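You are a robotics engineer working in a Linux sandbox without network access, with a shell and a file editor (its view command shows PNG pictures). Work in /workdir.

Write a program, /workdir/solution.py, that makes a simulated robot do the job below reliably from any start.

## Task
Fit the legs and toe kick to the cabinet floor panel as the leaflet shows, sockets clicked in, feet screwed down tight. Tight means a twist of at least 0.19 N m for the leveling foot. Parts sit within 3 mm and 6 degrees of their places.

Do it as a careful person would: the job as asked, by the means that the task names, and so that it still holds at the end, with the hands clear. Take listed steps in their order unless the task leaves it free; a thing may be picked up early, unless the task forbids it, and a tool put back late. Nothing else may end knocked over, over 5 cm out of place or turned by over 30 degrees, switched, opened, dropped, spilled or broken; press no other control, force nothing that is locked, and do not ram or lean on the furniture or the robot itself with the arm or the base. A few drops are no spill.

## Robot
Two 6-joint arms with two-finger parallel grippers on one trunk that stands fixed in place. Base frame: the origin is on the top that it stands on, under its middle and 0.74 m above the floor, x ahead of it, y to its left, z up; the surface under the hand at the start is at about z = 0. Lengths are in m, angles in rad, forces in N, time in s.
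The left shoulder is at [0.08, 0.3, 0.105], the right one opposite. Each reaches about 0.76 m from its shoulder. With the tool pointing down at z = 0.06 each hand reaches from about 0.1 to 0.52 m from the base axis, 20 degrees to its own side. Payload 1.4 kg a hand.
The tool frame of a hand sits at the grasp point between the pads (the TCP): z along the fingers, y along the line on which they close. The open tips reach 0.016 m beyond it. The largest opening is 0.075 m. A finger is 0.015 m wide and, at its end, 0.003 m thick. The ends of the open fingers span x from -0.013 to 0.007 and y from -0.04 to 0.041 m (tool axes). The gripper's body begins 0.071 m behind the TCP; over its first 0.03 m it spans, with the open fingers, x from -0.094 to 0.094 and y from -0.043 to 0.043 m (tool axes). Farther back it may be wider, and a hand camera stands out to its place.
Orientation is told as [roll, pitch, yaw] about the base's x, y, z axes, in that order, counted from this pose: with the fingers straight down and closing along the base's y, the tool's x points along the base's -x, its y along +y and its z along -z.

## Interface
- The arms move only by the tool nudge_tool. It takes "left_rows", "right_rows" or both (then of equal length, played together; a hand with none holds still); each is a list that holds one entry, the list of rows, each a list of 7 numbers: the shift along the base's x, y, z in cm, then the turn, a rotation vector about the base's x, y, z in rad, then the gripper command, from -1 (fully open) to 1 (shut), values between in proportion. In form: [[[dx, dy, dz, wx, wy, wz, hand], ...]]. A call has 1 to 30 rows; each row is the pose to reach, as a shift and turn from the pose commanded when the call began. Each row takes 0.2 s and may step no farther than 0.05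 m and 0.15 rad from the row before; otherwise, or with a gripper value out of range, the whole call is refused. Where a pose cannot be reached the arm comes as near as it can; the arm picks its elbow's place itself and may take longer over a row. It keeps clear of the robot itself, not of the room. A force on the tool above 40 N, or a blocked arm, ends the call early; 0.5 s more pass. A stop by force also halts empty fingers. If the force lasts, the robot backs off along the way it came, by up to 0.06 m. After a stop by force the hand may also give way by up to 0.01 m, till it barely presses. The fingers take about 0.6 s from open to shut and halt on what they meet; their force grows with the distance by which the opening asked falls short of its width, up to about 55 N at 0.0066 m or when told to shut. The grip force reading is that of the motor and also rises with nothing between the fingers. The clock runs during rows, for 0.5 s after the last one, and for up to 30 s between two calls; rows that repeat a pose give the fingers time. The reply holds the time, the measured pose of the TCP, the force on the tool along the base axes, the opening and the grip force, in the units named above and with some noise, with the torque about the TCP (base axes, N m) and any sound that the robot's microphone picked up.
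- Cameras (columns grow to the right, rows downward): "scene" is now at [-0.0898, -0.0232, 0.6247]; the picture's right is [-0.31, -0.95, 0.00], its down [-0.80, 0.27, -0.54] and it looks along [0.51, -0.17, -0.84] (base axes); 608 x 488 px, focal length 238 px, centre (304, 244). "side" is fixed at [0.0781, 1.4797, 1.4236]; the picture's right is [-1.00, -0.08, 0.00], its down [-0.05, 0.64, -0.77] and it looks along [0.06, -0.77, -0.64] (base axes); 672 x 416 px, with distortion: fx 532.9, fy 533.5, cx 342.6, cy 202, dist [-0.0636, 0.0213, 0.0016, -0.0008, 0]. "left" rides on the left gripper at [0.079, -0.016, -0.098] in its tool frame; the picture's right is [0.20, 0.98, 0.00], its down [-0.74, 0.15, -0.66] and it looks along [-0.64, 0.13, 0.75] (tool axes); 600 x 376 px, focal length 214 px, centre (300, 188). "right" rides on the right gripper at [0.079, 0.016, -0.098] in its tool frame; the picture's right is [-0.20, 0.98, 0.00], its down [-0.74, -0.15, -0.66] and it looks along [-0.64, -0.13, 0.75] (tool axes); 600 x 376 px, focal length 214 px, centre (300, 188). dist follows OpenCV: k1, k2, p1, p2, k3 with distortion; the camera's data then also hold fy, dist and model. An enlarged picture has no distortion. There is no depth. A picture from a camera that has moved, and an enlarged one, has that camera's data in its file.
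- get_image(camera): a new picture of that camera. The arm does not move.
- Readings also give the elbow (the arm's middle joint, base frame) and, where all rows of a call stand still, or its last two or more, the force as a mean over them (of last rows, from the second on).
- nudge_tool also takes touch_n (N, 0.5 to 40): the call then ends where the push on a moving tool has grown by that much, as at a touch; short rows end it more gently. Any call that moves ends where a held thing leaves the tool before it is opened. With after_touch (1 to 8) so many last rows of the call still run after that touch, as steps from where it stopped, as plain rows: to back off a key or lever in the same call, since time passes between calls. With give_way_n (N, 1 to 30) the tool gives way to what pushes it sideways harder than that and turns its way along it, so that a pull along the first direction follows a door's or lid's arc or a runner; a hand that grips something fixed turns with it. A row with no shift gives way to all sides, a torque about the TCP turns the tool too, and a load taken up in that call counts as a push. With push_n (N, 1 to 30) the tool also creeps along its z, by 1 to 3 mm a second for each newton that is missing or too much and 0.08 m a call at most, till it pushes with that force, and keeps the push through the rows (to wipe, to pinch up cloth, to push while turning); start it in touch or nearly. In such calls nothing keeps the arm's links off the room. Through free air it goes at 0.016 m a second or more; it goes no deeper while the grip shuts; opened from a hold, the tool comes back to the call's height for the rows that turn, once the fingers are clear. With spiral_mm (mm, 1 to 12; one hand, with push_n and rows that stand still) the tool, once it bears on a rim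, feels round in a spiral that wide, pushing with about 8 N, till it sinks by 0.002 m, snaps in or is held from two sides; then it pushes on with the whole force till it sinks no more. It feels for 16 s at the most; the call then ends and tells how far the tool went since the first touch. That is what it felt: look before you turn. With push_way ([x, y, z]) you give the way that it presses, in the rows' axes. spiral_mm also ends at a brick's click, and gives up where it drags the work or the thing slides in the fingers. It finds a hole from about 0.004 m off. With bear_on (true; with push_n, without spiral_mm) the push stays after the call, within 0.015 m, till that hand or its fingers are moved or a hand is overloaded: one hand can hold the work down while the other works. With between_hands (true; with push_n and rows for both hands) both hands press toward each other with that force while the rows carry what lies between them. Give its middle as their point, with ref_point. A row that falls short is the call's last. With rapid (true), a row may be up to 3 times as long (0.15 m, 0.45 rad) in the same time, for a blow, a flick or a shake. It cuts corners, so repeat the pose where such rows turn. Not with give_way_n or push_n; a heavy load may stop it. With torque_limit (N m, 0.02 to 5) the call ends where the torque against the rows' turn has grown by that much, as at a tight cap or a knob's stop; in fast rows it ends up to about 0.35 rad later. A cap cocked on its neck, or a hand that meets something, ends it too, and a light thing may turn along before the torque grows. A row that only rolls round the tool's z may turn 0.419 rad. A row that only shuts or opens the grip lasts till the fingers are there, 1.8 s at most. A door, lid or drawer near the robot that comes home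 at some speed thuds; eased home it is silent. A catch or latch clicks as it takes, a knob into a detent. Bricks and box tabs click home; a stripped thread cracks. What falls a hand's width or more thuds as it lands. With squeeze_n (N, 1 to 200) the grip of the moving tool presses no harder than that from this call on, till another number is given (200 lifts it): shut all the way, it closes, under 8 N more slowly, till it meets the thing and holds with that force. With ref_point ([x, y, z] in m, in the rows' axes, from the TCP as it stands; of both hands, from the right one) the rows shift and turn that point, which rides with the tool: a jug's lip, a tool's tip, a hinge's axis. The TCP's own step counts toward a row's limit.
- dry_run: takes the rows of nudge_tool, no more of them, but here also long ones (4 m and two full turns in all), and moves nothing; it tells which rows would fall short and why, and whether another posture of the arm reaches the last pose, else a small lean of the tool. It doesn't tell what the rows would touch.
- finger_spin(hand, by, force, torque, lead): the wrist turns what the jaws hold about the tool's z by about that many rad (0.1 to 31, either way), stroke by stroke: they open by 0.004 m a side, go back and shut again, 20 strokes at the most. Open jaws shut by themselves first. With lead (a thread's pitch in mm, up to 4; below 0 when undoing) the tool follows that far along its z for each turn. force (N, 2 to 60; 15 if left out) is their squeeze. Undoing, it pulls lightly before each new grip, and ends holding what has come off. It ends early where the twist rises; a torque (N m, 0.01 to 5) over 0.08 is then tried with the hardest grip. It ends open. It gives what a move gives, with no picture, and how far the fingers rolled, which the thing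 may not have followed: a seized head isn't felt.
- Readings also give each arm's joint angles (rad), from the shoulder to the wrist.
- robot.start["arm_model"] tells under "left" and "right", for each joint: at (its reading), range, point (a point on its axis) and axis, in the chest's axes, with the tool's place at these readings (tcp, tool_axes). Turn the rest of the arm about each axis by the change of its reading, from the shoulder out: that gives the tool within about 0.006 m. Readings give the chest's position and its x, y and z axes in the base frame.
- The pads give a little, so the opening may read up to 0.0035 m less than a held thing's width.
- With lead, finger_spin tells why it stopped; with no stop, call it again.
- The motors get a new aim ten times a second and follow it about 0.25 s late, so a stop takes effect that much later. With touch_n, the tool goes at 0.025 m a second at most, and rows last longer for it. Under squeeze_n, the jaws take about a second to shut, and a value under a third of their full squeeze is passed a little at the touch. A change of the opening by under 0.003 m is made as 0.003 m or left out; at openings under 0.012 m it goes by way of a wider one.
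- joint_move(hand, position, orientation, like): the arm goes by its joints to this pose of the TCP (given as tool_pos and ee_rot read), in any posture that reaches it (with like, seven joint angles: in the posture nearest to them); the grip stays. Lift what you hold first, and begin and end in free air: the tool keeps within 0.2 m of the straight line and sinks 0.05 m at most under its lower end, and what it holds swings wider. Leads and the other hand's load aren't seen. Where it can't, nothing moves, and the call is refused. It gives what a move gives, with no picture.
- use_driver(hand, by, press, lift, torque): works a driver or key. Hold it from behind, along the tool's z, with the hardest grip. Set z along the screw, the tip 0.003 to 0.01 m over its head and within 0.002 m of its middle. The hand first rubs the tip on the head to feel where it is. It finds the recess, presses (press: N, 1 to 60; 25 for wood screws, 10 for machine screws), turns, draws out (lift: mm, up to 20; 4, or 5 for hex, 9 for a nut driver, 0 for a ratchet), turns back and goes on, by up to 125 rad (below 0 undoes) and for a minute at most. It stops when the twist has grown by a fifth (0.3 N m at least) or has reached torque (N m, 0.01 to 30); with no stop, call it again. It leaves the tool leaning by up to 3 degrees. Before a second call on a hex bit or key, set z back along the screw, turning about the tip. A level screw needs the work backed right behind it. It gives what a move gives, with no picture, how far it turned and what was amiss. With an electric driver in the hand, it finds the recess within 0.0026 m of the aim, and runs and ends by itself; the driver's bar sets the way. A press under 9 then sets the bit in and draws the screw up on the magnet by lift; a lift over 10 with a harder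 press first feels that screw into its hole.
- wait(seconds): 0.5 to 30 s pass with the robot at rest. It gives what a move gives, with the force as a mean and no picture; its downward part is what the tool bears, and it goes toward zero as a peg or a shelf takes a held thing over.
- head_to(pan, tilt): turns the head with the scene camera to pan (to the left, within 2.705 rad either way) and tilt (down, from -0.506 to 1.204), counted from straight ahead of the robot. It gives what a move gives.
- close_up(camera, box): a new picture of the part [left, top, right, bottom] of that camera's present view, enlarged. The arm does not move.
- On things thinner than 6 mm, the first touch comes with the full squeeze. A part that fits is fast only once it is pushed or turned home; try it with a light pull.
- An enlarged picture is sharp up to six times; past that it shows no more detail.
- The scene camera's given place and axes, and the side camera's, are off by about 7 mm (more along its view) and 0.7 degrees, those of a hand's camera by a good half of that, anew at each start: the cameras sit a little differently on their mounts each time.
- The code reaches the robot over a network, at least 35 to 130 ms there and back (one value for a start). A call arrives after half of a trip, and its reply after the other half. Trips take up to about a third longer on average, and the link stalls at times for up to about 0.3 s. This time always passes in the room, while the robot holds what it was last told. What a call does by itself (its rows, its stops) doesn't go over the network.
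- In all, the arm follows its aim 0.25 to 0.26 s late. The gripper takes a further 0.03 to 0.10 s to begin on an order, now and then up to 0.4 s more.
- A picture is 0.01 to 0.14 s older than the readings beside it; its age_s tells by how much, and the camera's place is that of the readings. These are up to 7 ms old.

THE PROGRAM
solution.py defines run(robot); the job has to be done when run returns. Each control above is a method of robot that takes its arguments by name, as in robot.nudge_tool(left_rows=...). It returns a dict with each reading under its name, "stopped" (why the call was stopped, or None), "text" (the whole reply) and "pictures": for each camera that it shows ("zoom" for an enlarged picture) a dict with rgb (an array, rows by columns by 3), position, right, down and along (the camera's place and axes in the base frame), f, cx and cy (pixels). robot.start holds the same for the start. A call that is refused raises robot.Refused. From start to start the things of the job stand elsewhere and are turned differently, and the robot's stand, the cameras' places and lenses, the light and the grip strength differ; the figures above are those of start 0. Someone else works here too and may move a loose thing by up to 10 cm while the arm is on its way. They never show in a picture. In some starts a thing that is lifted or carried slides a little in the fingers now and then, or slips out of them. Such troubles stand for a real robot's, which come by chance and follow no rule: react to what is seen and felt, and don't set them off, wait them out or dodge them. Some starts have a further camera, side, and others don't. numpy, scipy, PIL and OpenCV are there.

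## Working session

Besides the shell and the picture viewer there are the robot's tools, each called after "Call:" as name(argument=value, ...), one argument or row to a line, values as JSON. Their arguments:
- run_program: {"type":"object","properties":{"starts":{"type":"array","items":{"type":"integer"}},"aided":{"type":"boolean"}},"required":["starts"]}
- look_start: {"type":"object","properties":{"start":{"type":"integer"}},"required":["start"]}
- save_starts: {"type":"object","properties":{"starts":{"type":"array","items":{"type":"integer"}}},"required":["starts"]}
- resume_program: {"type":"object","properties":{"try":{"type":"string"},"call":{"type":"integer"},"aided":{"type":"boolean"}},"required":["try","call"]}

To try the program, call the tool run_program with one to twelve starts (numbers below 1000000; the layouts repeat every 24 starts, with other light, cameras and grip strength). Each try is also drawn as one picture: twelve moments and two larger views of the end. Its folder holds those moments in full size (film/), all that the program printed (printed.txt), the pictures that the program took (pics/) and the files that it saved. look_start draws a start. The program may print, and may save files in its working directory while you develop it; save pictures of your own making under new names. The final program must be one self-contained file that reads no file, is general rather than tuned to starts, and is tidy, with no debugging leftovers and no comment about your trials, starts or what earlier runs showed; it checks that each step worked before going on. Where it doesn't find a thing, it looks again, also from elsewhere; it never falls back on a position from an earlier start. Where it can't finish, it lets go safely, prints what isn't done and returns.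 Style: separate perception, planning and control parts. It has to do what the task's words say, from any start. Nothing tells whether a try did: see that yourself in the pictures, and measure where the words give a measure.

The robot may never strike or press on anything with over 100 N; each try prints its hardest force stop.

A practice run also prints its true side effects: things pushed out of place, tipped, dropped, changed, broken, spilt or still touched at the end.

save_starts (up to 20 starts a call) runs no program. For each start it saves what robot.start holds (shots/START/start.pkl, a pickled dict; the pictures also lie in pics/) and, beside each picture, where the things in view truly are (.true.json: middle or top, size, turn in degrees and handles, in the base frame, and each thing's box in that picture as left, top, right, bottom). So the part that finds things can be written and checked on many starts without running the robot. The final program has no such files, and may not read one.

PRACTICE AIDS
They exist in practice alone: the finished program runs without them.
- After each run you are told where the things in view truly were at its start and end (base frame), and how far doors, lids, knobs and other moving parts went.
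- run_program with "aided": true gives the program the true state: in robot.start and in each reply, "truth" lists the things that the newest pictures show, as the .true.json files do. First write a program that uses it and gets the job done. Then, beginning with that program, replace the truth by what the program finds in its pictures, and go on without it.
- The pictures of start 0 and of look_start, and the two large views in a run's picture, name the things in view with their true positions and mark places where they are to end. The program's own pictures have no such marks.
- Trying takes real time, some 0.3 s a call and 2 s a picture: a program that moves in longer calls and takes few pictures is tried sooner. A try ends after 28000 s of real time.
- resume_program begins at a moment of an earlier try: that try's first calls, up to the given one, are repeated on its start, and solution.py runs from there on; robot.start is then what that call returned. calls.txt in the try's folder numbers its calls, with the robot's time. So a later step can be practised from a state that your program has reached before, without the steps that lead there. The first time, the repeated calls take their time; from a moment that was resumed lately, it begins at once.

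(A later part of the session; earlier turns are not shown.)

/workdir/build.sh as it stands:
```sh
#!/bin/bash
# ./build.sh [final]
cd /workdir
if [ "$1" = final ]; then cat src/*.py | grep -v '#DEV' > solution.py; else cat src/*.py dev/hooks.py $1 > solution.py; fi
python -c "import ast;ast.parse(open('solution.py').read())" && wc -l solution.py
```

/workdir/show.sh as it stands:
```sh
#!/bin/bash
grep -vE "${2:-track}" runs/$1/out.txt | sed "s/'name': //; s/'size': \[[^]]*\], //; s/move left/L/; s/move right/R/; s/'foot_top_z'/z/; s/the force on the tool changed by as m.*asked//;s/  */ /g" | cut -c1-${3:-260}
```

```bash
cd /workdir && cat src/80_job.py
```

```text
# ======================================================================================
# The job
# ======================================================================================

class Seat:
    """Where a part belongs: on the panel at this offset, or at this offset from the part in another seat.

    It slides in by the depth, and is pushed home with these forces in turn.
    """

    def __init__(self, kind, offset, depth, under=None, forces=(12, 20), clicks=False):
        self.kind, self.offset, self.depth, self.under = kind, offset, depth, under
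        self.forces, self.clicks, self.part, self.done = forces, clicks, None, False

    @property
    def on_panel(self):
        return self.offset if self.under is None else self.under.part.pose.value @ self.offset


def leaflet_seats():
    """The seats in the leaflet's order."""
    flange = PANEL_TOP + SOCKET_FLANGE_TOP - SOCKET_SPIGOT
    thread_top = POST_SHOULDER + THREAD_LENGTH
    sockets = [Seat(SOCKET, shift(*hole, PANEL_TOP - SOCKET_SPIGOT), SOCKET_SPIGOT, forces=(28, 33, 37), clicks=True)
               for hole in HOLES]
    clips = [Seat(CLIP, shift(*hole, flange), BARREL) for hole in HOLES[:2]]
    posts = [Seat(POST, shift(z=SOCKET_FLANGE_TOP), BARREL, socket) for socket in sockets]
    board = Seat(BOARD, shift(HOLES[0][0] + CLIP_SLOT, 0, flange + CLIP_FLOOR), CLIP_HEIGHT - CLIP_FLOOR)
    feet = [Seat(FOOT, shift(z=thread_top), POST_HEIGHT - thread_top, post, forces=(7, 12)) for post in posts]
    return sockets + clips + posts + [board] + feet


class Job:
    def __init__(self, robot):
        self.robot, self.scene, self.seats = robot, Scene(robot.start), leaflet_seats()
        self.arms = {hand: Arm(robot, self.scene, hand) for hand in HANDS}
        self.carry, self.unsearched = None, np.ones(len(CELLS))
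        for hand in HANDS:
            view = View(self.scene, hand, robot.start["pictures"][hand])
            view.calibrate_mount()
        self.picture = view.picture

    # ---- finding things

    def observe(self, arm):
        """Takes a wide picture, refits what is known and looks for the rest.  Returns what was seen."""
        scene, view = self.scene, arm.look()
        seen = view.track_all()
        for thing in seen:
            if thing.misses >= 2 and thing is scene.panel and any(seat.part for seat in self.seats):
                thing.loosen(9 * thing.leeway())
            elif thing.misses >= 2 and not thing.fitted and not thing.held:
                note("FORGET", thing.kind.name, thing.frame[:3, 3])  #DEV
                thing.forget()
        if scene.missing():
            self.unsearched[view.find_missing()] *= 0.2
        return seen

    def look_over(self, wanted):
        """Takes the hand that can see the most of the cells that it is wanted for to a viewpoint, and observes."""
        options = [(worth, hand, posture) for hand, cells in wanted.items()
                   for worth, posture in best_viewpoints(self.scene, hand, self.picture, cells)]
        for _, hand, posture in sorted(options, key=lambda option: -option[0])[:6]:
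            arm = self.arms[hand]
            self.scene.viewpoints[hand] = self.scene.viewpoints[hand][-5:] + [posture]
            with contextlib.suppress(Setback):
                arm.travel(posture, extra=[(UNSEEN, pose())], opening=None if arm.load else MAX_OPENING)
                return self.observe(arm)
            arm.get_clear()
        raise Setback("no hand gets to a viewpoint")

    def survey(self, enough, tries):
        """Looks over the table from ever new viewpoints till enough() is known."""
        reach = {hand: length(CELLS[:, :2] - self.scene.arms[hand].chain.base) for hand in HANDS}
        shared = np.all([distance < 0.55 for distance in reach.values()], axis=0)
        ahead = np.clip(0.3 + CELLS[:, 0] / 0.15, 0.1, 1) * np.clip((0.75 - abs(CELLS[:, 1])) / 0.3, 0, 1)
        self.unsearched[:] = 1.0
        for _ in range(tries):
            if enough():
                return
            wanted = ahead * (1.0 + shared) * self.unsearched * self.scene.likely_cells()
            self.look_over({hand: wanted * (reach[hand] < 0.55) for hand in HANDS})
            note_scene(self.scene)  #DEV

    def calibrate(self):
        """Finds the panel and has each hand look at it from several sides, which tells the errors of both arms."""
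        panel, untaught = self.scene.panel, self.scene.estimate.save()
        self.survey(lambda: panel.known, 12)
        seen = []
        for hand in 3 * HANDS:
            if panel.known:
                on_panel = PANEL.shape.distance(apply(inverse(panel.frame), CELLS)) < 0.02
                seen.append(self.look_over({hand: 1.0 * on_panel}).get(panel))
        note("calibrated", seen)  #DEV
        self.scene.calibrated = seen.count(True) >= 4 and seen.count(False) <= 1
        if not self.scene.calibrated:
            panel.forget()
            self.scene.estimate.restore(untaught)
            raise Setback("the panel can't be found")

    def inspect(self, arm, thing, closely=True):
        """Looks at a part that the hand is about to take."""
        seen = self.observe(arm).get(thing, False)
        if thing.known and (closely or seen is False):
            view = arm.look(zoom_on=apply(thing.frame, thing.kind.shape.corners))
            seen = view.track(thing) or seen
            if seen and thing.kind in (SOCKET, CLIP):
                view.find_spin(thing)
        if seen is False and not thing.fitted:
            thing.forget()
            raise Setback(f"the {thing.kind.name} is not where it was")
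        if thing.kind is CLIP and not thing.spin_known:
            raise Setback(f"the picture doesn't tell how the {thing.kind.name} is turned")

    def look_at_load(self, arm):
        """Refits the held part, which may have slid in the fingers, and what lies below it."""
        thing = arm.load
        thing.loosen(0.12 ** 2 * thing.leeway())
        wide = self.observe(arm)
        corners = apply(thing.frame, thing.shape.corners)
        view = arm.look(zoom_on=np.vstack([corners, corners - 0.03 * Z]))
        if (view.track_all()[thing] or wide[thing]) is False and not view.track(thing, leeway=2.5):
            raise Setback(f"the {thing.kind.name} doesn't sit in the fingers as it did")
        if not thing.spin_known:
            view.find_spin(thing)
        if not thing.spin_known:
            raise Setback(f"the picture doesn't tell how the {thing.kind.name} is turned")
        if wide.get(self.scene.panel) is False:
            raise Setback("the panel is not where it was")

    # ---- carrying

    def park(self, arm):
        side = np.sign(arm.chain.base[1])
        posture = arm.model.postures(tool_over(arm.model, side * 50 * DEG, 0.2, 0.2, 20 * DEG))
        if length(arm.model.angles - posture) > 0.1:
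            arm.travel(posture)

    def make_way(self, arm):
        self.park(next(other for other in self.arms.values() if other is not arm))

    def vetted(self, kind, planner, *arguments):
        """Plans anew till the robot agrees that it can get to the plan's poses."""
        for _ in range(25):
            plan = planner(self.scene, *arguments)
            if plan is None:
                break
            if all(self.arms[plan.hand].can_reach(tool, kind.rise) for tool in plan.tools):
                return plan
        raise Unreachable(f"no hand can do this with the {kind.name}")

    def pick(self, carry):
        arm, thing, kind = self.arms[carry.hand], carry.thing, carry.thing.kind
        self.make_way(arm)
        arm.travel(arm.postures(raised(thing.frame @ carry.grip, kind.rise)), opening=jaw_opening(kind))
        self.inspect(arm, thing)
        carry = self.vetted(kind, plan_carry, carry.hand, thing, carry.goal, carry.final)
        hover = raised(thing.frame @ carry.grip, kind.rise)
        if length(difference(hover, arm.model.frame) * np.repeat([1, 0.05], 3)) > 0.012:
            arm.travel(arm.postures(hover))
        arm.descend(raised(thing.frame @ carry.grip, 0.5 * kind.rise), 0.5 * kind.rise)
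        self.inspect(arm, thing, closely=False)
        for _ in range(3):
            miss = arm.descend(thing.frame @ carry.grip, 0.5 * kind.rise)
            note("pick miss", 1e3 * miss, 1e3 * arm.trail)  #DEV
            if length(miss[:2]) < 1.5 * MM and abs(miss[2]) < 2 * MM:
                break
        arm.set_grip(1.0)
        note("gripped", arm.model.opening, kind.width)  #DEV
        if not arm.holds(kind):
            thing.loosen(thing.leeway())
            raise Setback(f"the fingers missed the {kind.name}")
        if thing.in_stand:
            self.scene.empty_stands.append((STANDS[kind], thing.frame))
        thing.put(arm.model, centred(inverse(arm.model.frame) @ thing.frame, kind), np.zeros((6, 6)))
        thing.loosen(0.35 ** 2 * thing.leeway() + variances([0.4 * MM] * 3, [0.8 * DEG] * 3))
        arm.load, self.carry = thing, carry
        arm.rise(kind.rise + 3 * MM)

    def bring_over(self, arm, goal):
        """Brings the held part over the pose that goal() gives.  Returns the turn with which it is to go there."""
        thing = arm.load
        self.make_way(arm)
        if not thing.spin_known:
            self.look_at_load(arm)
        carry = self.vetted(thing.kind, plan_carry, arm.hand, thing, goal())
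        turn = inverse(goal()) @ carry.goal
        arm.travel(arm.postures(raised(carry.goal, thing.kind.rise) @ carry.grip))
        self.look_at_load(arm)
        return turn

    def let_go(self, arm, parent, frame, spread):
        thing = arm.load
        arm.load = self.carry = None
        thing.put(parent, frame, spread)
        arm.set_grip(grip_command(jaw_opening(thing.kind)))
        arm.rise(thing.kind.rise + 3 * MM)

    def set_down(self, arm, stop):
        thing = arm.load
        turn = self.bring_over(arm, lambda: stop)
        arm.descend(raised(stop @ turn, 8 * MM) @ inverse(thing.pose.value))
        arm.descend(raised(stop @ turn, -3 * MM) @ inverse(thing.pose.value), free=False)
        self.let_go(arm, None, shift(*thing.frame[:2, 3], stop[2, 3]) @ spin(heading(thing.frame)), lying(1.5 * MM, 2 * DEG))

    # ---- assembling

    def fetch(self, seat):
        """Gets a part for the seat into a hand that can bring it there."""
        scene = self.scene
        while not (self.carry and self.carry.final):
            if self.carry:
                self.set_down(self.arms[self.carry.hand], self.carry.goal)
            self.survey(lambda: scene.panel.known and scene.loose(seat.kind), 14)
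            if not (scene.panel.known and scene.loose(seat.kind)):
                raise Setback(f"the {seat.kind.name if scene.panel.known else 'panel'} can't be found")
            goal = scene.panel.frame @ seat.on_panel
            in_the_way = [thing for thing in scene.loose(seat.kind) if length(thing.frame[:2, 3] - goal[:2, 3]) < 0.045]
            try:
                carry = self.vetted(seat.kind, plan_fitting, in_the_way or scene.loose(seat.kind), goal)
            except Unreachable:
                for thing in scene.loose(seat.kind):
                    thing.forget()
                raise
            note("CARRY", carry.hand, seat.kind.name, carry.thing.frame[:3, 3], carry.goal[:3, 3], carry.final, carry.cost, rotvec(carry.grip[:3, :3] @ TOOL_DOWN) / DEG)  #DEV
            self.pick(carry)

    def fit(self, seat):
        panel = self.scene.panel
        self.fetch(seat)
        arm, thing = self.arms[self.carry.hand], self.carry.thing
        self.survey(lambda: panel.known, 14)
        turn = self.bring_over(arm, lambda: panel.frame @ seat.on_panel)
        Joint(arm, seat, turn, lambda: self.look_at_load(arm)).make()
        place, thing.fitted, seat.part = seat.on_panel @ turn, True, thing
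        self.let_go(arm, panel, place, variances([0.5 * MM] * 3, [0.5 * DEG] * 2, 2 * DEG))
        if thing.kind is BOARD:
            thing.loosen(variances(0, 3 * MM, 0, 0, 0, 0))
        self.observe(arm)
        if thing.kind is CLIP:
            self.inspect(arm, thing)
        off = difference(thing.pose.value, place)
        note("FITTED", thing.kind.name, 1e3 * off)  #DEV
        if not seat.clicks and (length(off[:3]) > 2.5 * MM or length(off[3:5]) > 4 * DEG or thing.kind is CLIP and abs(off[5]) > 3.5 * DEG):
            thing.fitted, seat.part = False, None
            raise Setback(f"the {thing.kind.name} doesn't sit in its place")

    def screw_down(self, seat):
        foot = seat.part
        foot.pose.value = shift(*foot.pose.value[:3, 3])
        strokes = self.vetted(FOOT, plan_strokes, foot)
        arm = self.arms[strokes.hand]
        thread = Thread(arm, foot, seat.under.part, strokes)
        self.make_way(arm)
        arm.travel(arm.postures(raised(thread.tools(0.0), 0.02)), opening=thread.GAP)
        self.inspect(arm, foot, closely=False)
        arm.move(thread.tools(0.0))
        thread.tighten()
        arm.rise(0.022)

    def recover(self, put_down):
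        """After a setback: gets each hand clear, and finds out whether it still holds its part."""
        for arm in self.arms.values():
            if arm.load and not arm.holds(arm.load.kind):
                note("LOST", arm.load.kind.name, arm.model.opening)  #DEV
                arm.load.forget()
                arm.load = self.carry = None
            if not arm.load and arm.grip > 0.9:
                arm.set_grip(grip_command(arm.model.opening + 0.02))
            arm.get_clear()
            if arm.load and put_down and arm.load.kind is not BOARD:
                self.carry = self.vetted(arm.load.kind, plan_putting_down, arm.hand, arm.load)

    def persist(self, step, attempts=10):
        """Tries a step till it works, ever more ready to try it another way.  Returns whether it did."""
        for attempt in range(attempts):
            try:
                if attempt:
                    self.recover(put_down=attempt % 3 == 0)
                self.scene.whim = 0.5 * attempt
                checkpoint(self)  #DEV
                step()
                return True
            except (Setback, self.robot.Refused, ArithmeticError, LookupError, TypeError, ValueError, cv2.error) as setback:
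                note("SETBACK", setback, "" if isinstance(setback, Setback) else __import__("traceback").format_exc())  #DEV
                print(f"Setback: {str(setback)[:90]}")
        return False

    def complete(self, seat):
        if seat.part is None:
            self.fit(seat)
        if seat.kind is FOOT:
            self.screw_down(seat)
        seat.done = True

    def assemble(self):
        if not self.persist(self.calibrate, 4):
            return
        self.persist(lambda: self.survey(lambda: not self.scene.missing(), 14), 3)
        for seat in self.seats:
            if not self.persist(lambda: self.complete(seat)):
                return

    def withdraw(self):
        """Puts down what a hand still holds, and takes both hands away."""
        self.recover(put_down=True)
        if self.carry and not self.carry.final:
            self.set_down(self.arms[self.carry.hand], self.carry.goal)
        for arm in self.arms.values():
            self.park(arm)


def centred(frame, kind):
    """The pose in the tool's frame that a part takes when the closing pads square and centre it."""
    if kind is BOARD:
        normal = frame[:3, 0] * np.sign(frame[1, 0])
        turn = np.cross(normal, Y)
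    else:
        turn = np.cross(frame[:3, 2], frame[:3, 2] * (1, 0, 1))
    held_at = apply(frame, kind.grip_height * Z)[0] * (1, 0, 1)
    return pose(rot(turn) @ frame[:3, :3], held_at) @ shift(z=-kind.grip_height)


def run(robot):
    robot = Logged(robot)  #DEV
    job = Job(robot)
    job.assemble()
    job.persist(job.withdraw, 4)
    undone = [seat.kind.name for seat in job.seats if not seat.done]
    print("Not fitted: " + ", ".join(undone) if undone else "All parts are fitted and the feet are tight.")
```

```bash
cd /workdir && ./build.sh && free -m
```

```text
2252 solution.py
               total        used        free      shared  buff/cache   available
Mem:            3984         327        3667          13         212        3657
Swap:              0           0           0
```

Call:
run_program(
  starts=[0,2,11,5,4,9],
  aided=true,
)

```text
start 0: the program ran to its end; ended at 1470 s after 903 calls; force stops 2, the hardest at 40 N; side effects: base kick is still touched; picture: runs/035_start0/film.png
truly, at the start (base frame, m): leg post middle [0.21, -0.425, 0.057], turned -90.0 degrees; leg post middle [0.28, -0.425, 0.057], turned -90.0 degrees; leg post middle [0.35, -0.425, 0.057], turned -90.0 degrees; leg post middle [0.42, -0.425, 0.057], turned -90.0 degrees; kick board clip middle [0.378, 0.135, 0.015], turned -83.0 degrees; kick board clip middle [0.415, 0.277, 0.015], turned -80.0 degrees; toe kick board middle [0.365, 0.08, 0.042], turned 0.0 degrees; leg socket middle [0.184, 0.14, 0.019], turned -96.0 degrees; leveling foot middle [0.099, -0.442, 0.02], turned -119.0 degrees; leg socket middle [0.146, 0.218, 0.019], turned -83.0 degrees; leveling foot middle [0.138, -0.596, 0.02], turned -50.0 degrees;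 leg socket middle [0.268, 0.155, 0.019], turned -68.0 degrees; leveling foot middle [0.275, -0.509, 0.02], turned -80.0 degrees; leg socket middle [0.248, 0.296, 0.019], turned -22.0 degrees; leveling foot middle [0.387, -0.517, 0.02], turned -59.0 degrees; screw box middle [0.358, -0.891, 0.238], turned -86.0 degrees
truly, at the end (base frame, m): leg post middle [0.226, -0.305, 0.075], turned -90.0 degrees; leg post middle [0.226, -0.036, 0.075], turned -30.0 degrees; leg post middle [0.361, -0.306, 0.076], turned -90.0 degrees; leg post middle [0.36, -0.036, 0.076], turned -30.0 degrees; kick board clip middle [0.37, -0.312, 0.038], turned -113.0 degrees; kick board clip middle [0.371, -0.038, 0.037], turned -100.0 degrees; toe kick board middle [0.215, -0.49, 0.22], turned 128.0 degrees; leg socket middle [0.357, -0.306, 0.028], turned -150.0 degrees; leveling foot middle [0.099, -0.442, 0.02], turned -119.0 degrees; leg socket middle [0.226, -0.305, 0.027], turned -150.0 degrees; leveling foot middle [0.138, -0.596, 0.02], turned -50.0 degrees; leg socket middle [0.357, -0.035, 0.028], turned -30.0 degrees; leveling foot middle [0.275, -0.509, 0.02], turned -80.0 degrees; leg socket middle [0.226, -0.035, 0.027], turned -30.0 degrees; leveling foot middle [0.387, -0.517, 0.02], turned -59.0 degrees; cabinet floor panel middle [0.301, -0.17, 0.009], turned -90.0 degrees
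Setback: the leg socket is not where it was
Setback: stopped in row 13 (left hand): the force on the tool passed its limit at 40 N (the reading
Setback: the fingers missed the kick board clip
Setback: the fingers missed the kick board clip
Setback: the toe kick board doesn't sit in its place
Setback: the toe kick board doesn't sit in its place
Setback: the fingers missed the toe kick board
Setback: joint 4 at its end (1 is at the shoulder)
Setback: the toe kick board doesn't sit in its place
Setback: the toe kick board doesn't sit in its place
Setback: the toe kick board doesn't sit in its place
Setback: the toe kick board doesn't sit in its place
Setback: the toe kick board doesn't go in
Setback: the toe kick board doesn't go in
Not fitted: toe kick board, leveling foot, leveling foot, leveling foot, leveling foot

start 2: the program ran to its end; ended at 704 s after 405 calls; force stops 0; side effects: none; picture: runs/035_start2/film.png
truly, at the start (base frame, m): leg post middle [0.16, -0.475, 0.057], turned -90.0 degrees; leg post middle [0.23, -0.475, 0.057], turned -90.0 degrees; leg post middle [0.3, -0.475, 0.057], turned -90.0 degrees; leg post middle [0.37, -0.475, 0.057], turned -90.0 degrees; kick board clip middle [0.434, 0.118, 0.015], turned -74.0 degrees; kick board clip middle [0.231, 0.242, 0.015], turned -77.0 degrees; toe kick board middle [0.315, 0.03, 0.042], turned 0.0 degrees; leg socket middle [0.113, 0.096, 0.019], turned -97.0 degrees; leveling foot middle [0.045, -0.485, 0.02], turned -121.0 degrees; leg socket middle [0.022, 0.151, 0.019], turned -116.0 degrees; leveling foot middle [0.152, -0.672, 0.02], turned -84.0 degrees; leg socket middle [0.225, 0.104, 0.019], turned -74.0 degrees; leveling foot middle [0.363, -0.554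, 0.02], turned -78.0 degrees; leg socket middle [0.134, 0.194, 0.019], turned -41.0 degrees; leveling foot middle [0.195, -0.59, 0.02], turned -73.0 degrees; cabinet base leaflet middle [0.557, -0.327, 0.133], turned -92.0 degrees
truly, at the end (base frame, m): leg post middle [0.16, -0.475, 0.057], turned -90.0 degrees; leg post middle [0.174, -0.085, 0.075], turned 32.0 degrees; leg post middle [0.305, -0.355, 0.075], turned -30.0 degrees; leg post middle [0.304, -0.085, 0.075], turned -29.0 degrees; kick board clip middle [0.319, -0.084, 0.037], turned -90.0 degrees; kick board clip middle [0.319, -0.355, 0.037], turned -89.0 degrees; toe kick board middle [0.315, 0.03, 0.042], turned 0.0 degrees; leg socket middle [0.174, -0.085, 0.027], turned -86.0 degrees; leveling foot middle [0.045, -0.485, 0.02], turned -121.0 degrees; leg socket middle [0.175, -0.355, 0.027], turned 90.0 degrees; leveling foot middle [0.152, -0.672, 0.02], turned -84.0 degrees; leg socket middle [0.304, -0.085, 0.027], turned -90.0 degrees; leveling foot middle [0.363, -0.554, 0.02], turned -78.0 degrees; leg socket middle [0.305, -0.355, 0.027], turned 90.0 degrees; leveling foot middle [0.195, -0.59, 0.02], turned -73.0 degrees; cabinet floor panel middle [0.249, -0.22, 0.009], turned -90.0 degrees
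Setback: the leg socket is not where it was
Setback: no hand can do this with the leg post
Setback: no hand can do this with the leg post
Setback: no hand can do this with the leg post
Setback: no hand can do this with the leg post
Setback: no hand can do this with the leg post
Setback: no hand can do this with the leg post
Setback: no hand can do this with the leg post
Setback: no hand can do this with the leg post
Setback: no hand can do this with the leg post
Setback: no hand can do this with the leg post
Not fitted: leg post, toe kick board, leveling foot, leveling foot, leveling foot, leveling foot

start 11: the program ran to its end; ended at 965 s after 595 calls; force stops 0; side effects: none; picture: runs/035_start11/film.png
truly, at the start (base frame, m): leg post middle [0.21, -0.225, 0.057], turned -90.0 degrees; leg post middle [0.28, -0.225, 0.057], turned -90.0 degrees; leg post middle [0.35, -0.225, 0.057], turned -90.0 degrees; leg post middle [0.42, -0.225, 0.057], turned -90.0 degrees; kick board clip middle [0.356, 0.35, 0.015], turned -95.0 degrees; kick board clip middle [0.39, 0.475, 0.015], turned -87.0 degrees; toe kick board middle [0.365, 0.28, 0.042], turned 0.0 degrees; leg socket middle [0.183, 0.339, 0.019], turned -100.0 degrees; leveling foot middle [0.13, -0.222, 0.02], turned -91.0 degrees; leg socket middle [0.196, 0.488, 0.019], turned -44.0 degrees; leveling foot middle [0.206, -0.321, 0.02], turned -100.0 degrees; leg socket middle [0.27, 0.369, 0.019], turned -83.0 degrees; leveling foot middle [0.412, -0.33, 0.02], turned -113.0 degrees; leg socket middle [0.294, 0.469, 0.019], turned -59.0 degrees; leveling foot middle [0.257, -0.436, 0.02], turned -94.0 degrees; cabinet floor panel middle [0.3, 0.03, 0.009], turned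 -90.0 degrees
truly, at the end (base frame, m): leg post middle [0.225, -0.105, 0.075], turned -90.0 degrees; leg post middle [0.354, 0.166, 0.075], turned -167.0 degrees; leg post middle [0.225, 0.165, 0.075], turned 31.0 degrees; leg post middle [0.355, -0.104, 0.075], turned -30.0 degrees; kick board clip middle [0.37, -0.104, 0.038], turned -90.0 degrees; kick board clip middle [0.369, 0.165, 0.038], turned -92.0 degrees; toe kick board middle [0.4, 0.029, 0.062], turned -90.0 degrees; leg socket middle [0.225, -0.104, 0.027], turned -150.0 degrees; leveling foot middle [0.13, -0.222, 0.02], turned -91.0 degrees; leg socket middle [0.225, 0.166, 0.027], turned -90.0 degrees; leveling foot middle [0.206, -0.321, 0.02], turned -100.0 degrees; leg socket middle [0.354, 0.166, 0.027], turned 69.0 degrees; leveling foot middle [0.412, -0.33, 0.02], turned -113.0 degrees; leg socket middle [0.355, -0.104, 0.027], turned 150.0 degrees; leveling foot middle [0.354, 0.166, 0.124], turned 161.0 degrees; screw box middle [0.358, -0.691, 0.238], turned -86.0 degrees
Setback: the kick board clip doesn't sit in its place
Setback: the foot jams before it is down
Setback: the foot jams before it is down
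Setback: the foot jams before it is down
Setback: the foot jams before it is down
Setback: the foot jams before it is down
Setback: the foot jams before it is down
Setback: the foot jams before it is down
Setback: the foot jams before it is down
Setback: the foot jams before it is down
Setback: the foot jams before it is down
Not fitted: leveling foot, leveling foot, leveling foot, leveling foot

start 5: the program ran to its end; ended at 18 s after 17 calls; force stops 0; side effects: none; picture: runs/035_start5/film.png
truly, at the start (base frame, m): leg post middle [0.21, -0.425, 0.057], turned -90.0 degrees; leg post middle [0.28, -0.425, 0.057], turned -90.0 degrees; leg post middle [0.35, -0.425, 0.057], turned -90.0 degrees; leg post middle [0.42, -0.425, 0.057], turned -90.0 degrees; kick board clip middle [0.478, 0.166, 0.015], turned -56.0 degrees; kick board clip middle [0.413, 0.293, 0.015], turned -86.0 degrees; toe kick board middle [0.365, 0.08, 0.042], turned 0.0 degrees; leg socket middle [0.101, 0.083, 0.019], turned -59.0 degrees; leveling foot middle [0.103, -0.48, 0.02], turned -83.0 degrees; leg socket middle [0.192, 0.189, 0.019], turned -78.0 degrees; leveling foot middle [0.152, -0.577, 0.02], turned -52.0 degrees; leg socket middle [0.293, 0.154, 0.019], turned -87.0 degrees; leveling foot middle [0.31, -0.519, 0.02], turned -88.0 degrees; leg socket middle [0.29, 0.234, 0.019], turned -75.0 degrees; leveling foot middle [0.36, -0.615, 0.02], turned -52.0 degrees; screw box middle [0.359, -0.89, 0.298], turned -88.0 degrees
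truly, at the end (base frame, m): leg post middle [0.28, -0.425, 0.057], turned -90.0 degrees; leg post middle [0.35, -0.425, 0.057], turned -90.0 degrees; leg post middle [0.42, -0.425, 0.057], turned -90.0 degrees; kick board clip middle [0.478, 0.166, 0.015], turned -56.0 degrees; kick board clip middle [0.413, 0.293, 0.015], turned -86.0 degrees; toe kick board middle [0.365, 0.08, 0.042], turned 0.0 degrees; leg socket middle [0.101, 0.083, 0.019], turned -59.0 degrees; leveling foot middle [0.103, -0.48, 0.02], turned -83.0 degrees; leg socket middle [0.192, 0.189, 0.019], turned -78.0 degrees; leveling foot middle [0.152, -0.577, 0.02], turned -52.0 degrees; leg socket middle [0.293, 0.154, 0.019], turned -87.0 degrees; leg socket middle [0.29, 0.234, 0.019], turned -75.0 degrees; cabinet floor panel middle [0.3, -0.17, 0.009], turned -90.0 degrees; cabinet base leaflet middle [0.573, -0.277, 0.133], turned -92.0 degrees
Setback: it found no way there; nothing moved
Setback: it found no way there; nothing moved
Setback: it found no way there; nothing moved
Setback: it found no way there; nothing moved
Setback: it found no way there; nothing moved
Setback: it found no way there; nothing moved
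Setback: it found no way there; nothing moved
Setback: it found no way there; nothing moved
Not fitted: leg socket, leg socket, leg socket, leg socket, kick board clip, kick board clip, leg post, leg post, leg post, leg post, toe kick board, leveling foot, leveling foot, leveling foot, leveling foot

start 4: the program ran to its end; ended at 1753 s after 1020 calls; force stops 0; side effects: none; picture: runs/035_start4/film.png
truly, at the start (base frame, m): leg post middle [0.21, -0.425, 0.057], turned -90.0 degrees; leg post middle [0.28, -0.425, 0.057], turned -90.0 degrees; leg post middle [0.35, -0.425, 0.057], turned -90.0 degrees; leg post middle [0.42, -0.425, 0.057], turned -90.0 degrees; kick board clip middle [0.416, 0.161, 0.015], turned -111.0 degrees; kick board clip middle [0.358, 0.249, 0.015], turned -103.0 degrees; toe kick board middle [0.365, 0.08, 0.042], turned 0.0 degrees; leg socket middle [0.102, 0.151, 0.019], turned -109.0 degrees; leveling foot middle [0.104, -0.498, 0.02], turned -105.0 degrees; leg socket middle [0.196, 0.205, 0.019], turned -66.0 degrees; leveling foot middle [0.182, -0.575, 0.02], turned -96.0 degrees; leg socket middle [0.292, 0.165, 0.019], turned -68.0 degrees; leveling foot middle [0.379, -0.508, 0.02], turned -69.0 degrees; leg socket middle [0.264, 0.291, 0.019], turned -72.0 degrees; leveling foot middle [0.294, -0.634, 0.02], turned -103.0 degrees; screw box middle [0.358, -0.891, 0.238], turned -86.0 degrees
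truly, at the end (base frame, m): leg post middle [0.221, -0.305, 0.075], turned -37.0 degrees; leg post middle [0.353, -0.035, 0.075], turned -27.0 degrees; leg post middle [0.223, -0.035, 0.075], turned 27.0 degrees; leg post middle [0.351, -0.305, 0.075], turned -33.0 degrees; kick board clip middle [0.366, -0.306, 0.038], turned -90.0 degrees; kick board clip middle [0.367, -0.035, 0.038], turned -90.0 degrees; toe kick board middle [0.397, -0.2, 0.062], turned 90.0 degrees; leg socket middle [0.351, -0.305, 0.027], turned 89.0 degrees; leveling foot middle [0.221, -0.305, 0.124], turned 44.0 degrees; leg socket middle [0.221, -0.305, 0.027], turned -154.0 degrees; leveling foot middle [0.223, -0.035, 0.124], turned -47.0 degrees; leg socket middle [0.353, -0.035, 0.027], turned -91.0 degrees; leveling foot middle [0.353, -0.035, 0.124], turned 42.0 degrees; leg socket middle [0.223, -0.035, 0.027], turned -151.0 degrees; leveling foot middle [0.352, -0.305, 0.124], turned -113.0 degrees; cabinet floor panel middle [0.297, -0.17, 0.009], turned -90.0 degrees
Setback: the toe kick board doesn't sit in its place
Setback: the toe kick board doesn't sit in its place
Setback: the toe kick board doesn't sit in its place
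Setback: the toe kick board doesn't sit in its place
All parts are fitted and the feet are tight.

start 9: the program ran to its end; ended at 466 s after 268 calls; force stops 0; side effects: base clip0 is still touched; picture: runs/035_start9/film.png
truly, at the start (base frame, m): leg post middle [0.16, -0.475, 0.057], turned -90.0 degrees; leg post middle [0.23, -0.475, 0.057], turned -90.0 degrees; leg post middle [0.3, -0.475, 0.057], turned -90.0 degrees; leg post middle [0.37, -0.475, 0.057], turned -90.0 degrees; kick board clip middle [0.473, 0.103, 0.015], turned -97.0 degrees; kick board clip middle [0.371, 0.113, 0.015], turned -117.0 degrees; toe kick board middle [0.315, 0.03, 0.042], turned 0.0 degrees; leg socket middle [0.149, 0.117, 0.019], turned -98.0 degrees; leveling foot middle [0.093, -0.539, 0.02], turned -75.0 degrees; leg socket middle [0.157, 0.215, 0.019], turned -96.0 degrees; leveling foot middle [0.076, -0.668, 0.02], turned -103.0 degrees; leg socket middle [0.237, 0.104, 0.019], turned -71.0 degrees; leveling foot middle [0.266, -0.563, 0.02], turned -69.0 degrees; leg socket middle [0.242, 0.202, 0.019], turned -57.0 degrees; leveling foot middle [0.177, -0.64, 0.02], turned -53.0 degrees; cabinet base leaflet middle [0.537, -0.306, 0.133], turned -84.0 degrees
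truly, at the end (base frame, m): leg post middle [0.16, -0.475, 0.057], turned -90.0 degrees; leg post middle [0.23, -0.475, 0.057], turned -90.0 degrees; leg post middle [0.3, -0.475, 0.057], turned -90.0 degrees; leg post middle [0.37, -0.475, 0.057], turned -90.0 degrees; kick board clip middle [0.473, 0.101, 0.057], turned -96.0 degrees; kick board clip middle [0.319, -0.084, 0.037], turned -89.0 degrees; toe kick board middle [0.315, 0.03, 0.042], turned 0.0 degrees; leg socket middle [0.304, -0.085, 0.027], turned -151.0 degrees; leveling foot middle [0.093, -0.539, 0.02], turned -75.0 degrees; leg socket middle [0.175, -0.355, 0.027], turned -90.0 degrees; leveling foot middle [0.076, -0.668, 0.02], turned -103.0 degrees; leg socket middle [0.305, -0.355, 0.027], turned -90.0 degrees; leveling foot middle [0.266, -0.563, 0.02], turned -69.0 degrees; leg socket middle [0.174, -0.085, 0.027], turned -150.0 degrees; leveling foot middle [0.177, -0.64, 0.02], turned -53.0 degrees; cabinet floor panel middle [0.25, -0.22, 0.009], turned -90.0 degrees
Setback: no hand can do this with the kick board clip
Setback: no hand can do this with the kick board clip
Setback: no hand can do this with the kick board clip
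Setback: no hand can do this with the kick board clip
Setback: no hand can do this with the kick board clip
Setback: no hand can do this with the kick board clip
Setback: no hand can do this with the kick board clip
Setback: no hand can do this with the kick board clip
Setback: no hand can do this with the kick board clip
Setback: no hand can do this with the kick board clip
Setback: no hand can do this with the kick board clip
Setback: no hand can do this with the kick board clip
Setback: no hand can do this with the kick board clip
Setback: no hand can do this with the kick board clip
Not fitted: kick board clip, leg post, leg post, leg post, leg post, toe kick board, leveling foot, leveling foot, leveling foot, leveling foot
```

```bash
cd /workdir; ./show.sh 035_start5 'try|mount|track|checkpoint|missing' 300 | head -40; cat runs/035_start5/calls.txt | cut -c1-260 | head -30
```

```text
[1 3s] L t 3.3 tool [153.1 61.2 190.1] lead [-1049 635 -428 112 35 -693] F [3.0, -2.6, 3.0] T [0.1, -0.02, -0.06] w 0.0749 
[3 7s] L t 6.0 tool [214.6 296.8 171.3] lead [ 761 338 -283 -161 -100 1632] F [1.3, -2.8, 3.1] T [-0.13, 0.03, 0.08] w 0.0749 
[5 11s] R t 9.0 tool [ 263.9 -321.9 189.6] lead [ -818 783 -486 50 43 -1670] F [3.4, -2.8, 4.0] T [0.02, 0.07, 0.09] w 0.0749 
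[7 16s] R t 13.9 tool [ 254.6 -105.3 171. ] lead [-1161 -447 309 -108 -55 1349] F [-4.3, -6.0, -5.6] T [0.11, -0.03, -0.09] w 0.0749 
[8 18s] FOUND floor panel q 0.85 n 260 s 16.9 d 0.28 [ 290 -164 0] True err [-9.7 6.3 0.1] yaw -2.0 tilt 0/0.2
[9 21s] L t 17.1 tool [268.9 83.1 173.8] lead [ -489 -676 572 76 58 -1042] F [-3.0, 8.4, -5.4] T [0.02, 0.01, -0.03] w 0.0749 the left forearm leant on something, up to 5 N
[10 21s] SETBACK it found no way there; nothing moved Traceback (most recent call last):
 File "solution.py", line 2130, in persist
 step()
 ~~~~^^
 File "solution.py", line 1941, in calibrate
 seen.append(self.look_over({hand: 1.0 * on_panel}).get(panel))
 ~~~~~~~~~~~~~~^^^^^^^^^^^^^^^^^^^^^^^^
 File "solution.py", line 1915, in look_over
 arm.travel(posture, extra=[(UNSEEN, pose())], opening=None if arm.load else MAX_OPENING)
 ~~~~~~~~~~^^^^^^^^^^^^^^^^^^^^^^^^^^^^^^^^^^^^^^^^^^^^^^^^^^^^^^^^^^^^^^^^^^^^^^^^^^^^^^
 File "solution.py", line 1616, in travel
 self.anchor()
 ~~~~~~~~~~~^^
 File "solution.py", line 1590, in anchor
 self.take(self.robot.joint_move(hand=self.hand, position=tool[:3, 3].tolist(), orientation=orientation.tolist(),
 ~~~~~~~~~~~~~~~~~~~~~^^^^^^^^^^^^^^^^^^^^^^^^^^^^^^^^^^^^^^^^^^^^^^^^^^^^^^^^^^^^^^^^^^^^^^^^^^^^^^^^^
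 like=np.insert(angles, 2, 0.0).tolist()))
 ^^^^^^^^^^^^^^^^^^^^^^^^^^^^^^^^^^^^^^^^
 File "solution.py", line 2195, in f
 t=time.time(); DEVS.n+=1; r=getattr(s.r,name)(**kw); s.dump(name,kw,r,time.time()-t); return r
 ~~~~~~~~~~~~~~~~~^^^^^^
 ~~~~~~~~~~~~^^
Refused: it found no way there; nothing moved

[11 22s] SETBACK it found no way there; nothing moved Traceback (most recent call last):
 File "solution.py", line 2130, in persist
 step()
 ~~~~^^
 File "solution.py", line 1941, in calibrate
 seen.append(self.look_over({hand: 1.0 * on_panel}).get(panel))
1 3.3 s nudge_tool
2 3.4 s get_image
3 6.0 s nudge_tool
4 6.0 s get_image
5 9.0 s nudge_tool
6 9.1 s get_image
7 13.9 s nudge_tool
8 14.0 s get_image
9 17.1 s nudge_tool
```

```bash
cd /workdir && ./show.sh 035_start4 'try|mount|track| move |checkpoint|missing|FOUND|spin|gripped|pick miss|turned' 200 | head -150
```

```text
[19 35s] calibrated [True, True, True, True, True, True]
[31 105s] CARRY left leg socket [ 0.29 0.17 -0. ] [ 0.35 -0.04 0.01] True 3.622459236083955 [ 1.75 -19.95 9.9 ]
[51 163s] at [-1.1 1.23 -1.63 2.17 2.05 2.12]
[52 173s] at [-1.05 -1.29 -1.57 -8.4 5.82 2.84]
[52 173s] at [-1.05 -1.29 -1.57 -8.4 5.82 2.84]
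[61 197s] at [ 0.29 0.54 -3.77 5.71 -0.82 -3.52]
[62 207s] at [ 0.81 1.06 -4.89 1.76 -3.84 -5.6 ]
[66 218s] pushed 28 [ 0.39 0.01 -0.54 1.34 0.49 -5.32] heard: snap
[69 222s] FITTED leg socket [ 0.29 -0.06 -0.39 1.82 4.35 0.15]
[69 223s] CARRY right leg socket [0.1 0.16 0. ] [ 0.35 -0.31 0.01] True 4.591274315844898 [ 19.17 -13.42 108.72]
[96 292s] at [-0.36 -1.34 -3.52 -2.36 -0.92 2.67]
[97 301s] at [ -0.4 -1.27 -4.19 -1.71 -1.04 -10. ]
[101 312s] pushed 28 [ 0.36 -0.56 0.16 -4.2 0.57 -1.99] heard: snap
[104 316s] FITTED leg socket [ 0.19 -0.22 -0.44 5.32 2.06 -1.11]
[104 316s] CARRY left leg socket [0.27 0.29 0. ] [ 0.22 -0.03 0.01] True 3.3826718583697906 [ 2.62 -9.77 29.92]
[125 367s] at [ 0.33 -0.59 -3.23 2.69 -3.4 -1.59]
[126 376s] at [ 1. -0.4 -4.51 -0.47 1.51 -5.69]
[130 388s] pushed 28 [ 0.87 -0.51 -0.27 2.38 2.77 -4.48] heard: snap
[133 392s] FITTED leg socket [ 0.16 -0.3 -0.16 4.56 2.9 -2.45]
[133 392s] CARRY right leg socket [0.2 0.21 0. ] [ 0.22 -0.3 0.01] True 5.553926511148091 [ 6.98 19.18 -39.59]
[163 459s] at [-0.52 -0.74 -2.99 -3.73 3.12 -0.47]
[164 471s] at [-0.57 -0.95 -4.81 -0.2 3.65 -4.57]
[167 480s] pushed 28 [ 0.4 -0.99 0.58 -5.05 -5.45 -1.55] heard: snap
[170 484s] FITTED leg socket [ 0.18 -0.22 -0.23 -0.31 -0.38 -27.4 ]
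[170 484s] CARRY left kick board clip [ 0.35 0.25 -0. ] [ 0.35 -0.04 0.02] True 7.941173649233639 [ -5.24 -19.54 -29.69]
[193 533s] at [-1.44 -0.64 -1.25 3.32 2.35 -1.19]
[194 544s] at [ -0.29 1.08 -11.45 10.66 6.28 7.57]
[198 557s] pushed 12 [ 0.36 1.47 -0.39 1.93 -1.77 2.03] 
[203 562s] FITTED kick board clip [-0.2 0.43 -0.68 -3.5 6.88 -7.99]
[203 563s] CARRY right kick board clip [ 0.4 0.17 -0. ] [ 0.35 -0.31 0.02] True 13.142409227383002 [ 10.47 -39.07 28.76]
[231 624s] MOVED leg socket 0.59 [ 1.83 0.77 -1.09 -10.96 -0.54 -15.47]
[233 632s] at [-0.45 -2.32 -1.18 -2.24 -1.19 -5.8 ]
[234 643s] at [ -3.35 -1.68 -9.8 -13.43 21.29 2.53]
[238 656s] pushed 12 [-2.35 -1.86 0.64 -2.26 -2.52 -0.58] 
[243 662s] FITTED kick board clip [ 0.36 -0.37 -0.48 7.63 7.84 11.49]
[243 662s] CARRY right leg post [ 0.27 -0.43 0. ] [ 0.35 -0.04 0.02] True 1.7874289165380224 [ -3.49 -19.8 -19.8 ]
[254 680s] MOVED leg post 0.48 [ 0.95 -1.2 1.99 -40.65 -59.56 -53.33]
[266 708s] at [-0.05 0.69 -9.13 -2.98 7.86 -1.57]
[266 708s] at [-0.05 0.69 -9.13 -2.98 7.86 -1.57]
[270 721s] pushed 12 [0.16 1.39 0.16 1.41 2.56 0.32] 
[273 725s] FITTED leg post [-0.15 0.04 -0.44 3.07 -2.2 -0.36]
[273 725s] CARRY right leg post [ 0.41 -0.43 0. ] [ 0.35 -0.31 0.02] True 1.6882274799837884 [ -6.98 -19.18 -39.59]
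[295 770s] at [-2.21 0.61 -9.91 1.39 11.34 1.2 ]
[295 770s] at [-2.21 0.61 -9.91 1.39 11.34 1.2 ]
[299 782s] pushed 12 [-1.82 0.44 3.13 1.27 -1.58 1.52] 
[301 785s] at [ -2.3 -0.33 -21.54 -0.27 11.55 -3.93]
[306 811s] pushed 20 [-2.19 -0.24 2.55 0.6 -3.13 -1.31] 
[308 815s] at [ -1.52 -0.04 -21.96 1.34 0.23 -2.71]
[309 828s] at [ -2.53 -0.43 -22.29 -1.24 3.27 -0.77]
[318 853s] at [-2.44 0.57 -9.49 -1.25 12.23 2.48]
[318 853s] at [-2.44 0.57 -9.49 -1.25 12.23 2.48]
[322 867s] pushed 12 [-1.91 0.78 2.84 -0.04 -4.48 2.66] 
[324 870s] at [ -1.96 -0.14 -21.68 -2.19 7.6 -2.63]
[329 895s] pushed 20 [-1.77 -0.16 2.79 1.04 -2.87 0.25] 
[331 899s] at [ -1.42 -0.32 -21.8 0.75 1.62 0.13]
[332 911s] at [ -2.93 -0.64 -22.41 0.43 5.08 2.13]
[337 923s] MOVED leg socket 0.49 [-2.39 -3.2 -0.88 12.25 -9.69 0.32]
[340 933s] at [-2.67 0.29 -7.68 2.64 8.44 3.72]
[340 933s] at [-2.67 0.29 -7.68 2.64 8.44 3.72]
[344 947s] pushed 12 [-1.76 -0.07 2.99 1.19 -3.73 -0.04] 
[346 951s] at [ -1.93 -0.15 -21.78 0.1 8.33 -2.06]
[351 978s] pushed 20 [-1.99 0.78 2.54 4.21 4.06 -2.64] 
[353 981s] at [ -1.49 0.18 -21.88 4. 6.06 -7.2 ]
[354 994s] at [ -3.08 -0.26 -22.43 3.1 8.74 -4.14]
[364 1023s] at [-2.28 0.41 -4.74 -3.93 19.27 -1.49]
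[364 1023s] at [-2.28 0.41 -4.74 -3.93 19.27 -1.49]
[368 1039s] pushed 12 [-1.59 -0.16 2.61 -2.82 -1.07 -0.71] 
[370 1042s] at [ -1.72 -0.14 -22. -4.53 10.6 -4.27]
[375 1070s] pushed 20 [-1.52 -0.16 2.57 2.3 -2.51 -3.85] 
[377 1073s] at [ -1.26 0.11 -22.04 2.38 0.32 -5.06]
[378 1088s] at [ -2.73 -0.62 -22.28 2.98 5.99 -4.54]
[386 1109s] at [-2.53 -0.92 -5.19 -1.33 7.43 -1.78]
[386 1109s] at [-2.53 -0.92 -5.19 -1.33 7.43 -1.78]
[390 1124s] pushed 12 [-2.02 -0.53 2.94 2.64 0.1 -0.96] 
[392 1127s] at [ -1.87 -0.29 -22.09 2.11 10.72 -1.59]
[397 1154s] pushed 20 [-1.63 0.16 2.31 1.71 -4.66 -4.45] 
[400 1158s] FITTED leg post [ 0.11 -0.33 -0.19 0.61 -3.29 0.38]
[400 1159s] CARRY right leg post [ 0.34 -0.43 0. ] [ 0.22 -0.03 0.02] True 1.4256742593700866 [ -3.49 -19.8 -19.8 ]
[423 1205s] at [-1.69 0.24 -7.69 -5.58 7.29 1.81]
[423 1205s] at [-1.69 0.24 -7.69 -5.58 7.29 1.81]
[427 1218s] pushed 12 [-1.1 0.28 1.78 -1.5 1.33 0.22] 
[430 1222s] FITTED leg post [-0.39 0.1 -0.45 3.64 2.58 -0.43]
[434 1223s] CARRY right leg post [ 0.2 -0.42 0. ] [ 0.21 -0.3 0.02] True 3.836053404467624 [ -1.75 -9.9 -19.95]
[459 1262s] at [-0.52 0.85 -6.86 1.89 3.63 2.04]
[459 1262s] at [-0.52 0.85 -6.86 1.89 3.63 2.04]
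[463 1277s] pushed 12 [ 0.21 1.08 -0.17 -0.47 3.59 3.72] 
[466 1281s] FITTED leg post [ 0.11 0.11 -0.36 2.21 -4.11 0.63]
[466 1281s] CARRY right toe kick board [0.36 0.08 0. ] [ 0.39 -0.17 0.03] True 3.1415315373710078 [ 15.69 -15.69 89. ]
[491 1347s] at [ -3.05 -4.29 -14.14 -17.99 13.44 -0.44]
[491 1347s] at [ -3.05 -4.29 -14.14 -17.99 13.44 -0.44]
[495 1369s] pushed 12 [-1.68 -5.65 -2.96 -7.72 1.81 -2.03] 
[498 1373s] MOVED toe kick board 0.75 [-0.56 3.51 -4.7 3.78 67.12 3. ]
[498 1373s] FITTED toe kick board [-0.29 3.43 -4.3 2.79 66.7 2.56]
[498 1373s] SETBACK the toe kick board doesn't sit in its place 
[498 1373s] CARRY right toe kick board [ 0.39 -0.17 0.02] [ 0.39 -0.17 0.03] True 1.9690484622530555 [ 15.69 -15.69 89. ]
[518 1421s] at [ -3.58 -3.66 -17.05 -17.16 19.36 0.11]
[518 1421s] at [ -3.58 -3.66 -17.05 -17.16 19.36 0.11]
[522 1443s] pushed 12 [-1.66 -4.04 -2.77 -6.32 -1.62 -1.09] 
[525 1448s] MOVED toe kick board 0.71 [-0.11 -0.69 -5. -8.67 69.93 -1.9 ]
[525 1448s] FITTED toe kick board [ 0.16 -0.74 -4.66 -10.05 68.98 -1.98]
[525 1448s] SETBACK the toe kick board doesn't sit in its place 
[526 1449s] CARRY right toe kick board [ 0.39 -0.17 0.02] [ 0.39 -0.17 0.03] True 3.136620164860873 [ 15.69 -15.69 89. ]
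[537 1470s] MOVED toe kick board 0.55 [ -0.08 4.51 -29. 58.02 -9.36 9.09]
[545 1496s] at [ -3.45 -0.59 -14.85 -7.85 22.91 3.4 ]
[545 1496s] at [ -3.45 -0.59 -14.85 -7.85 22.91 3.4 ]
[549 1519s] pushed 12 [-2.54 -0.18 -3.45 -2.07 2.51 5.73] 
[552 1523s] MOVED toe kick board 0.67 [ -0.15 -6.3 -5.11 -38.86 68.84 -6.31]
[552 1523s] FITTED toe kick board [ 0.09 -6. -4.7 -38.72 67.45 -5.46]
[552 1523s] SETBACK the toe kick board doesn't sit in its place 
[552 1523s] CARRY right toe kick board [ 0.39 -0.18 0.02] [ 0.39 -0.17 0.03] True 2.9603091456619435 [ 15.69 -15.69 89. ]
[571 1572s] at [ -3.02 1.75 -10.64 1.02 13.92 2.58]
[571 1572s] at [ -3.02 1.75 -10.64 1.02 13.92 2.58]
[575 1597s] pushed 12 [-1.74 1.41 -2.97 -0.44 1.81 4.79] 
[578 1601s] MOVED toe kick board 0.78 [ -0.2 -0.73 -5.23 -13.78 70.23 -0.73]
[578 1601s] FITTED toe kick board [ 0.11 -0.78 -4.84 -15.16 69.3 -0.72]
[578 1601s] SETBACK the toe kick board doesn't sit in its place 
[579 1602s] CARRY right toe kick board [ 0.39 -0.17 0.02] [ 0.39 -0.17 0.03] True 3.2343793372805294 [ 15.69 15.69 -89. ]
[599 1649s] at [ -2.41 -11.77 -16.98 -53.65 11.39 1.88]
[599 1649s] at [ -2.41 -11.77 -16.98 -53.65 11.39 1.88]
[603 1673s] pushed 12 [ -1.63 -16.33 -4.03 -24.08 -1.28 0.58] 
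[606 1679s] MOVED toe kick board 0.87 [-0.73 -0.03 -1.2 -7.15 56.39 -0.82]
[606 1679s] FITTED toe kick board [-0.73 -0.06 -1.12 -8.25 55.55 -0.8 ]
[606 1679s] CARRY right leveling foot [ 0.37 -0.51 0. ] [ 0.35 -0.04 0.11] True 1.788407537218122 [-12.21 -17.44 -69.25]
[629 1733s] at [ -5.43 -3.96 -11.71 -21.78 24.19 -2.09]
[629 1733s] at [ -5.43 -3.96 -11.71 -21.78 24.19 -2.09]
[633 1749s] pushed 7 [-3.74 -1.5 1.04 5.77 -7.39 -0.52] 
[636 1753s] FITTED leveling foot [ 0.22 0.14 -0.07 -10.13 16.3 -0.32]
[639 1757s] MOVED toe kick board 0.61 [ -2.55 -19.05 -1.86 -26.52 19.46 -4.09]
[645 1779s] foot False 7.825628297906465
[650 1802s] foot False 6.655263813484372
[655 1826s] foot False 5.482749447279736
[660 1851s] foot False 4.301156861542477
[665 1875s] foot False 3.198978118786777
[682 1922s] foot False 2.164033420792258
[699 1970s] foot False 1.1623953568310892
[715 2013s] foot True 0.29435988962903115
[716 2014s] CARRY right leveling foot [ 0.28 -0.64 0. ] [ 0.35 -0.31 0.11] True 2.1148366946680923 [ 1.75 -19.95 9.9 ]
[720 2021s] MOVED toe kick board 0.56 [ 3.52 -1.66 -4.05 5.74 12.8 21.32]
[738 2066s] at [ -7.5 0.36 -10.56 1.88 33.48 1.82]
[738 2066s] at [ -7.5 0.36 -10.56 1.88 33.48 1.82]
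[742 2083s] pushed 7 [-5.7 -0.22 1.85 -0.36 -6.44 -2.41] 
[745 2087s] FITTED leveling foot [ 0.03 -0.16 0.45 7.67 12.99 -0.56]
[747 2091s] MOVED kick board clip 0.58 [ -0.42 0.73 0.64 -38.71 50.27 -23.01]
[747 2091s] MOVED toe kick board 0.73 [ -3.21 -5.88 1.6 4.16 -14.3 5.97]
[753 2119s] foot False 8.51980189957309
[758 2144s] foot False 6.856630546665507
[763 2171s] foot False 5.504942620776859
[768 2196s] foot False 4.226699963344585
[773 2221s] foot False 2.749493354815516
[792 2274s] foot False 1.358639118852714
```

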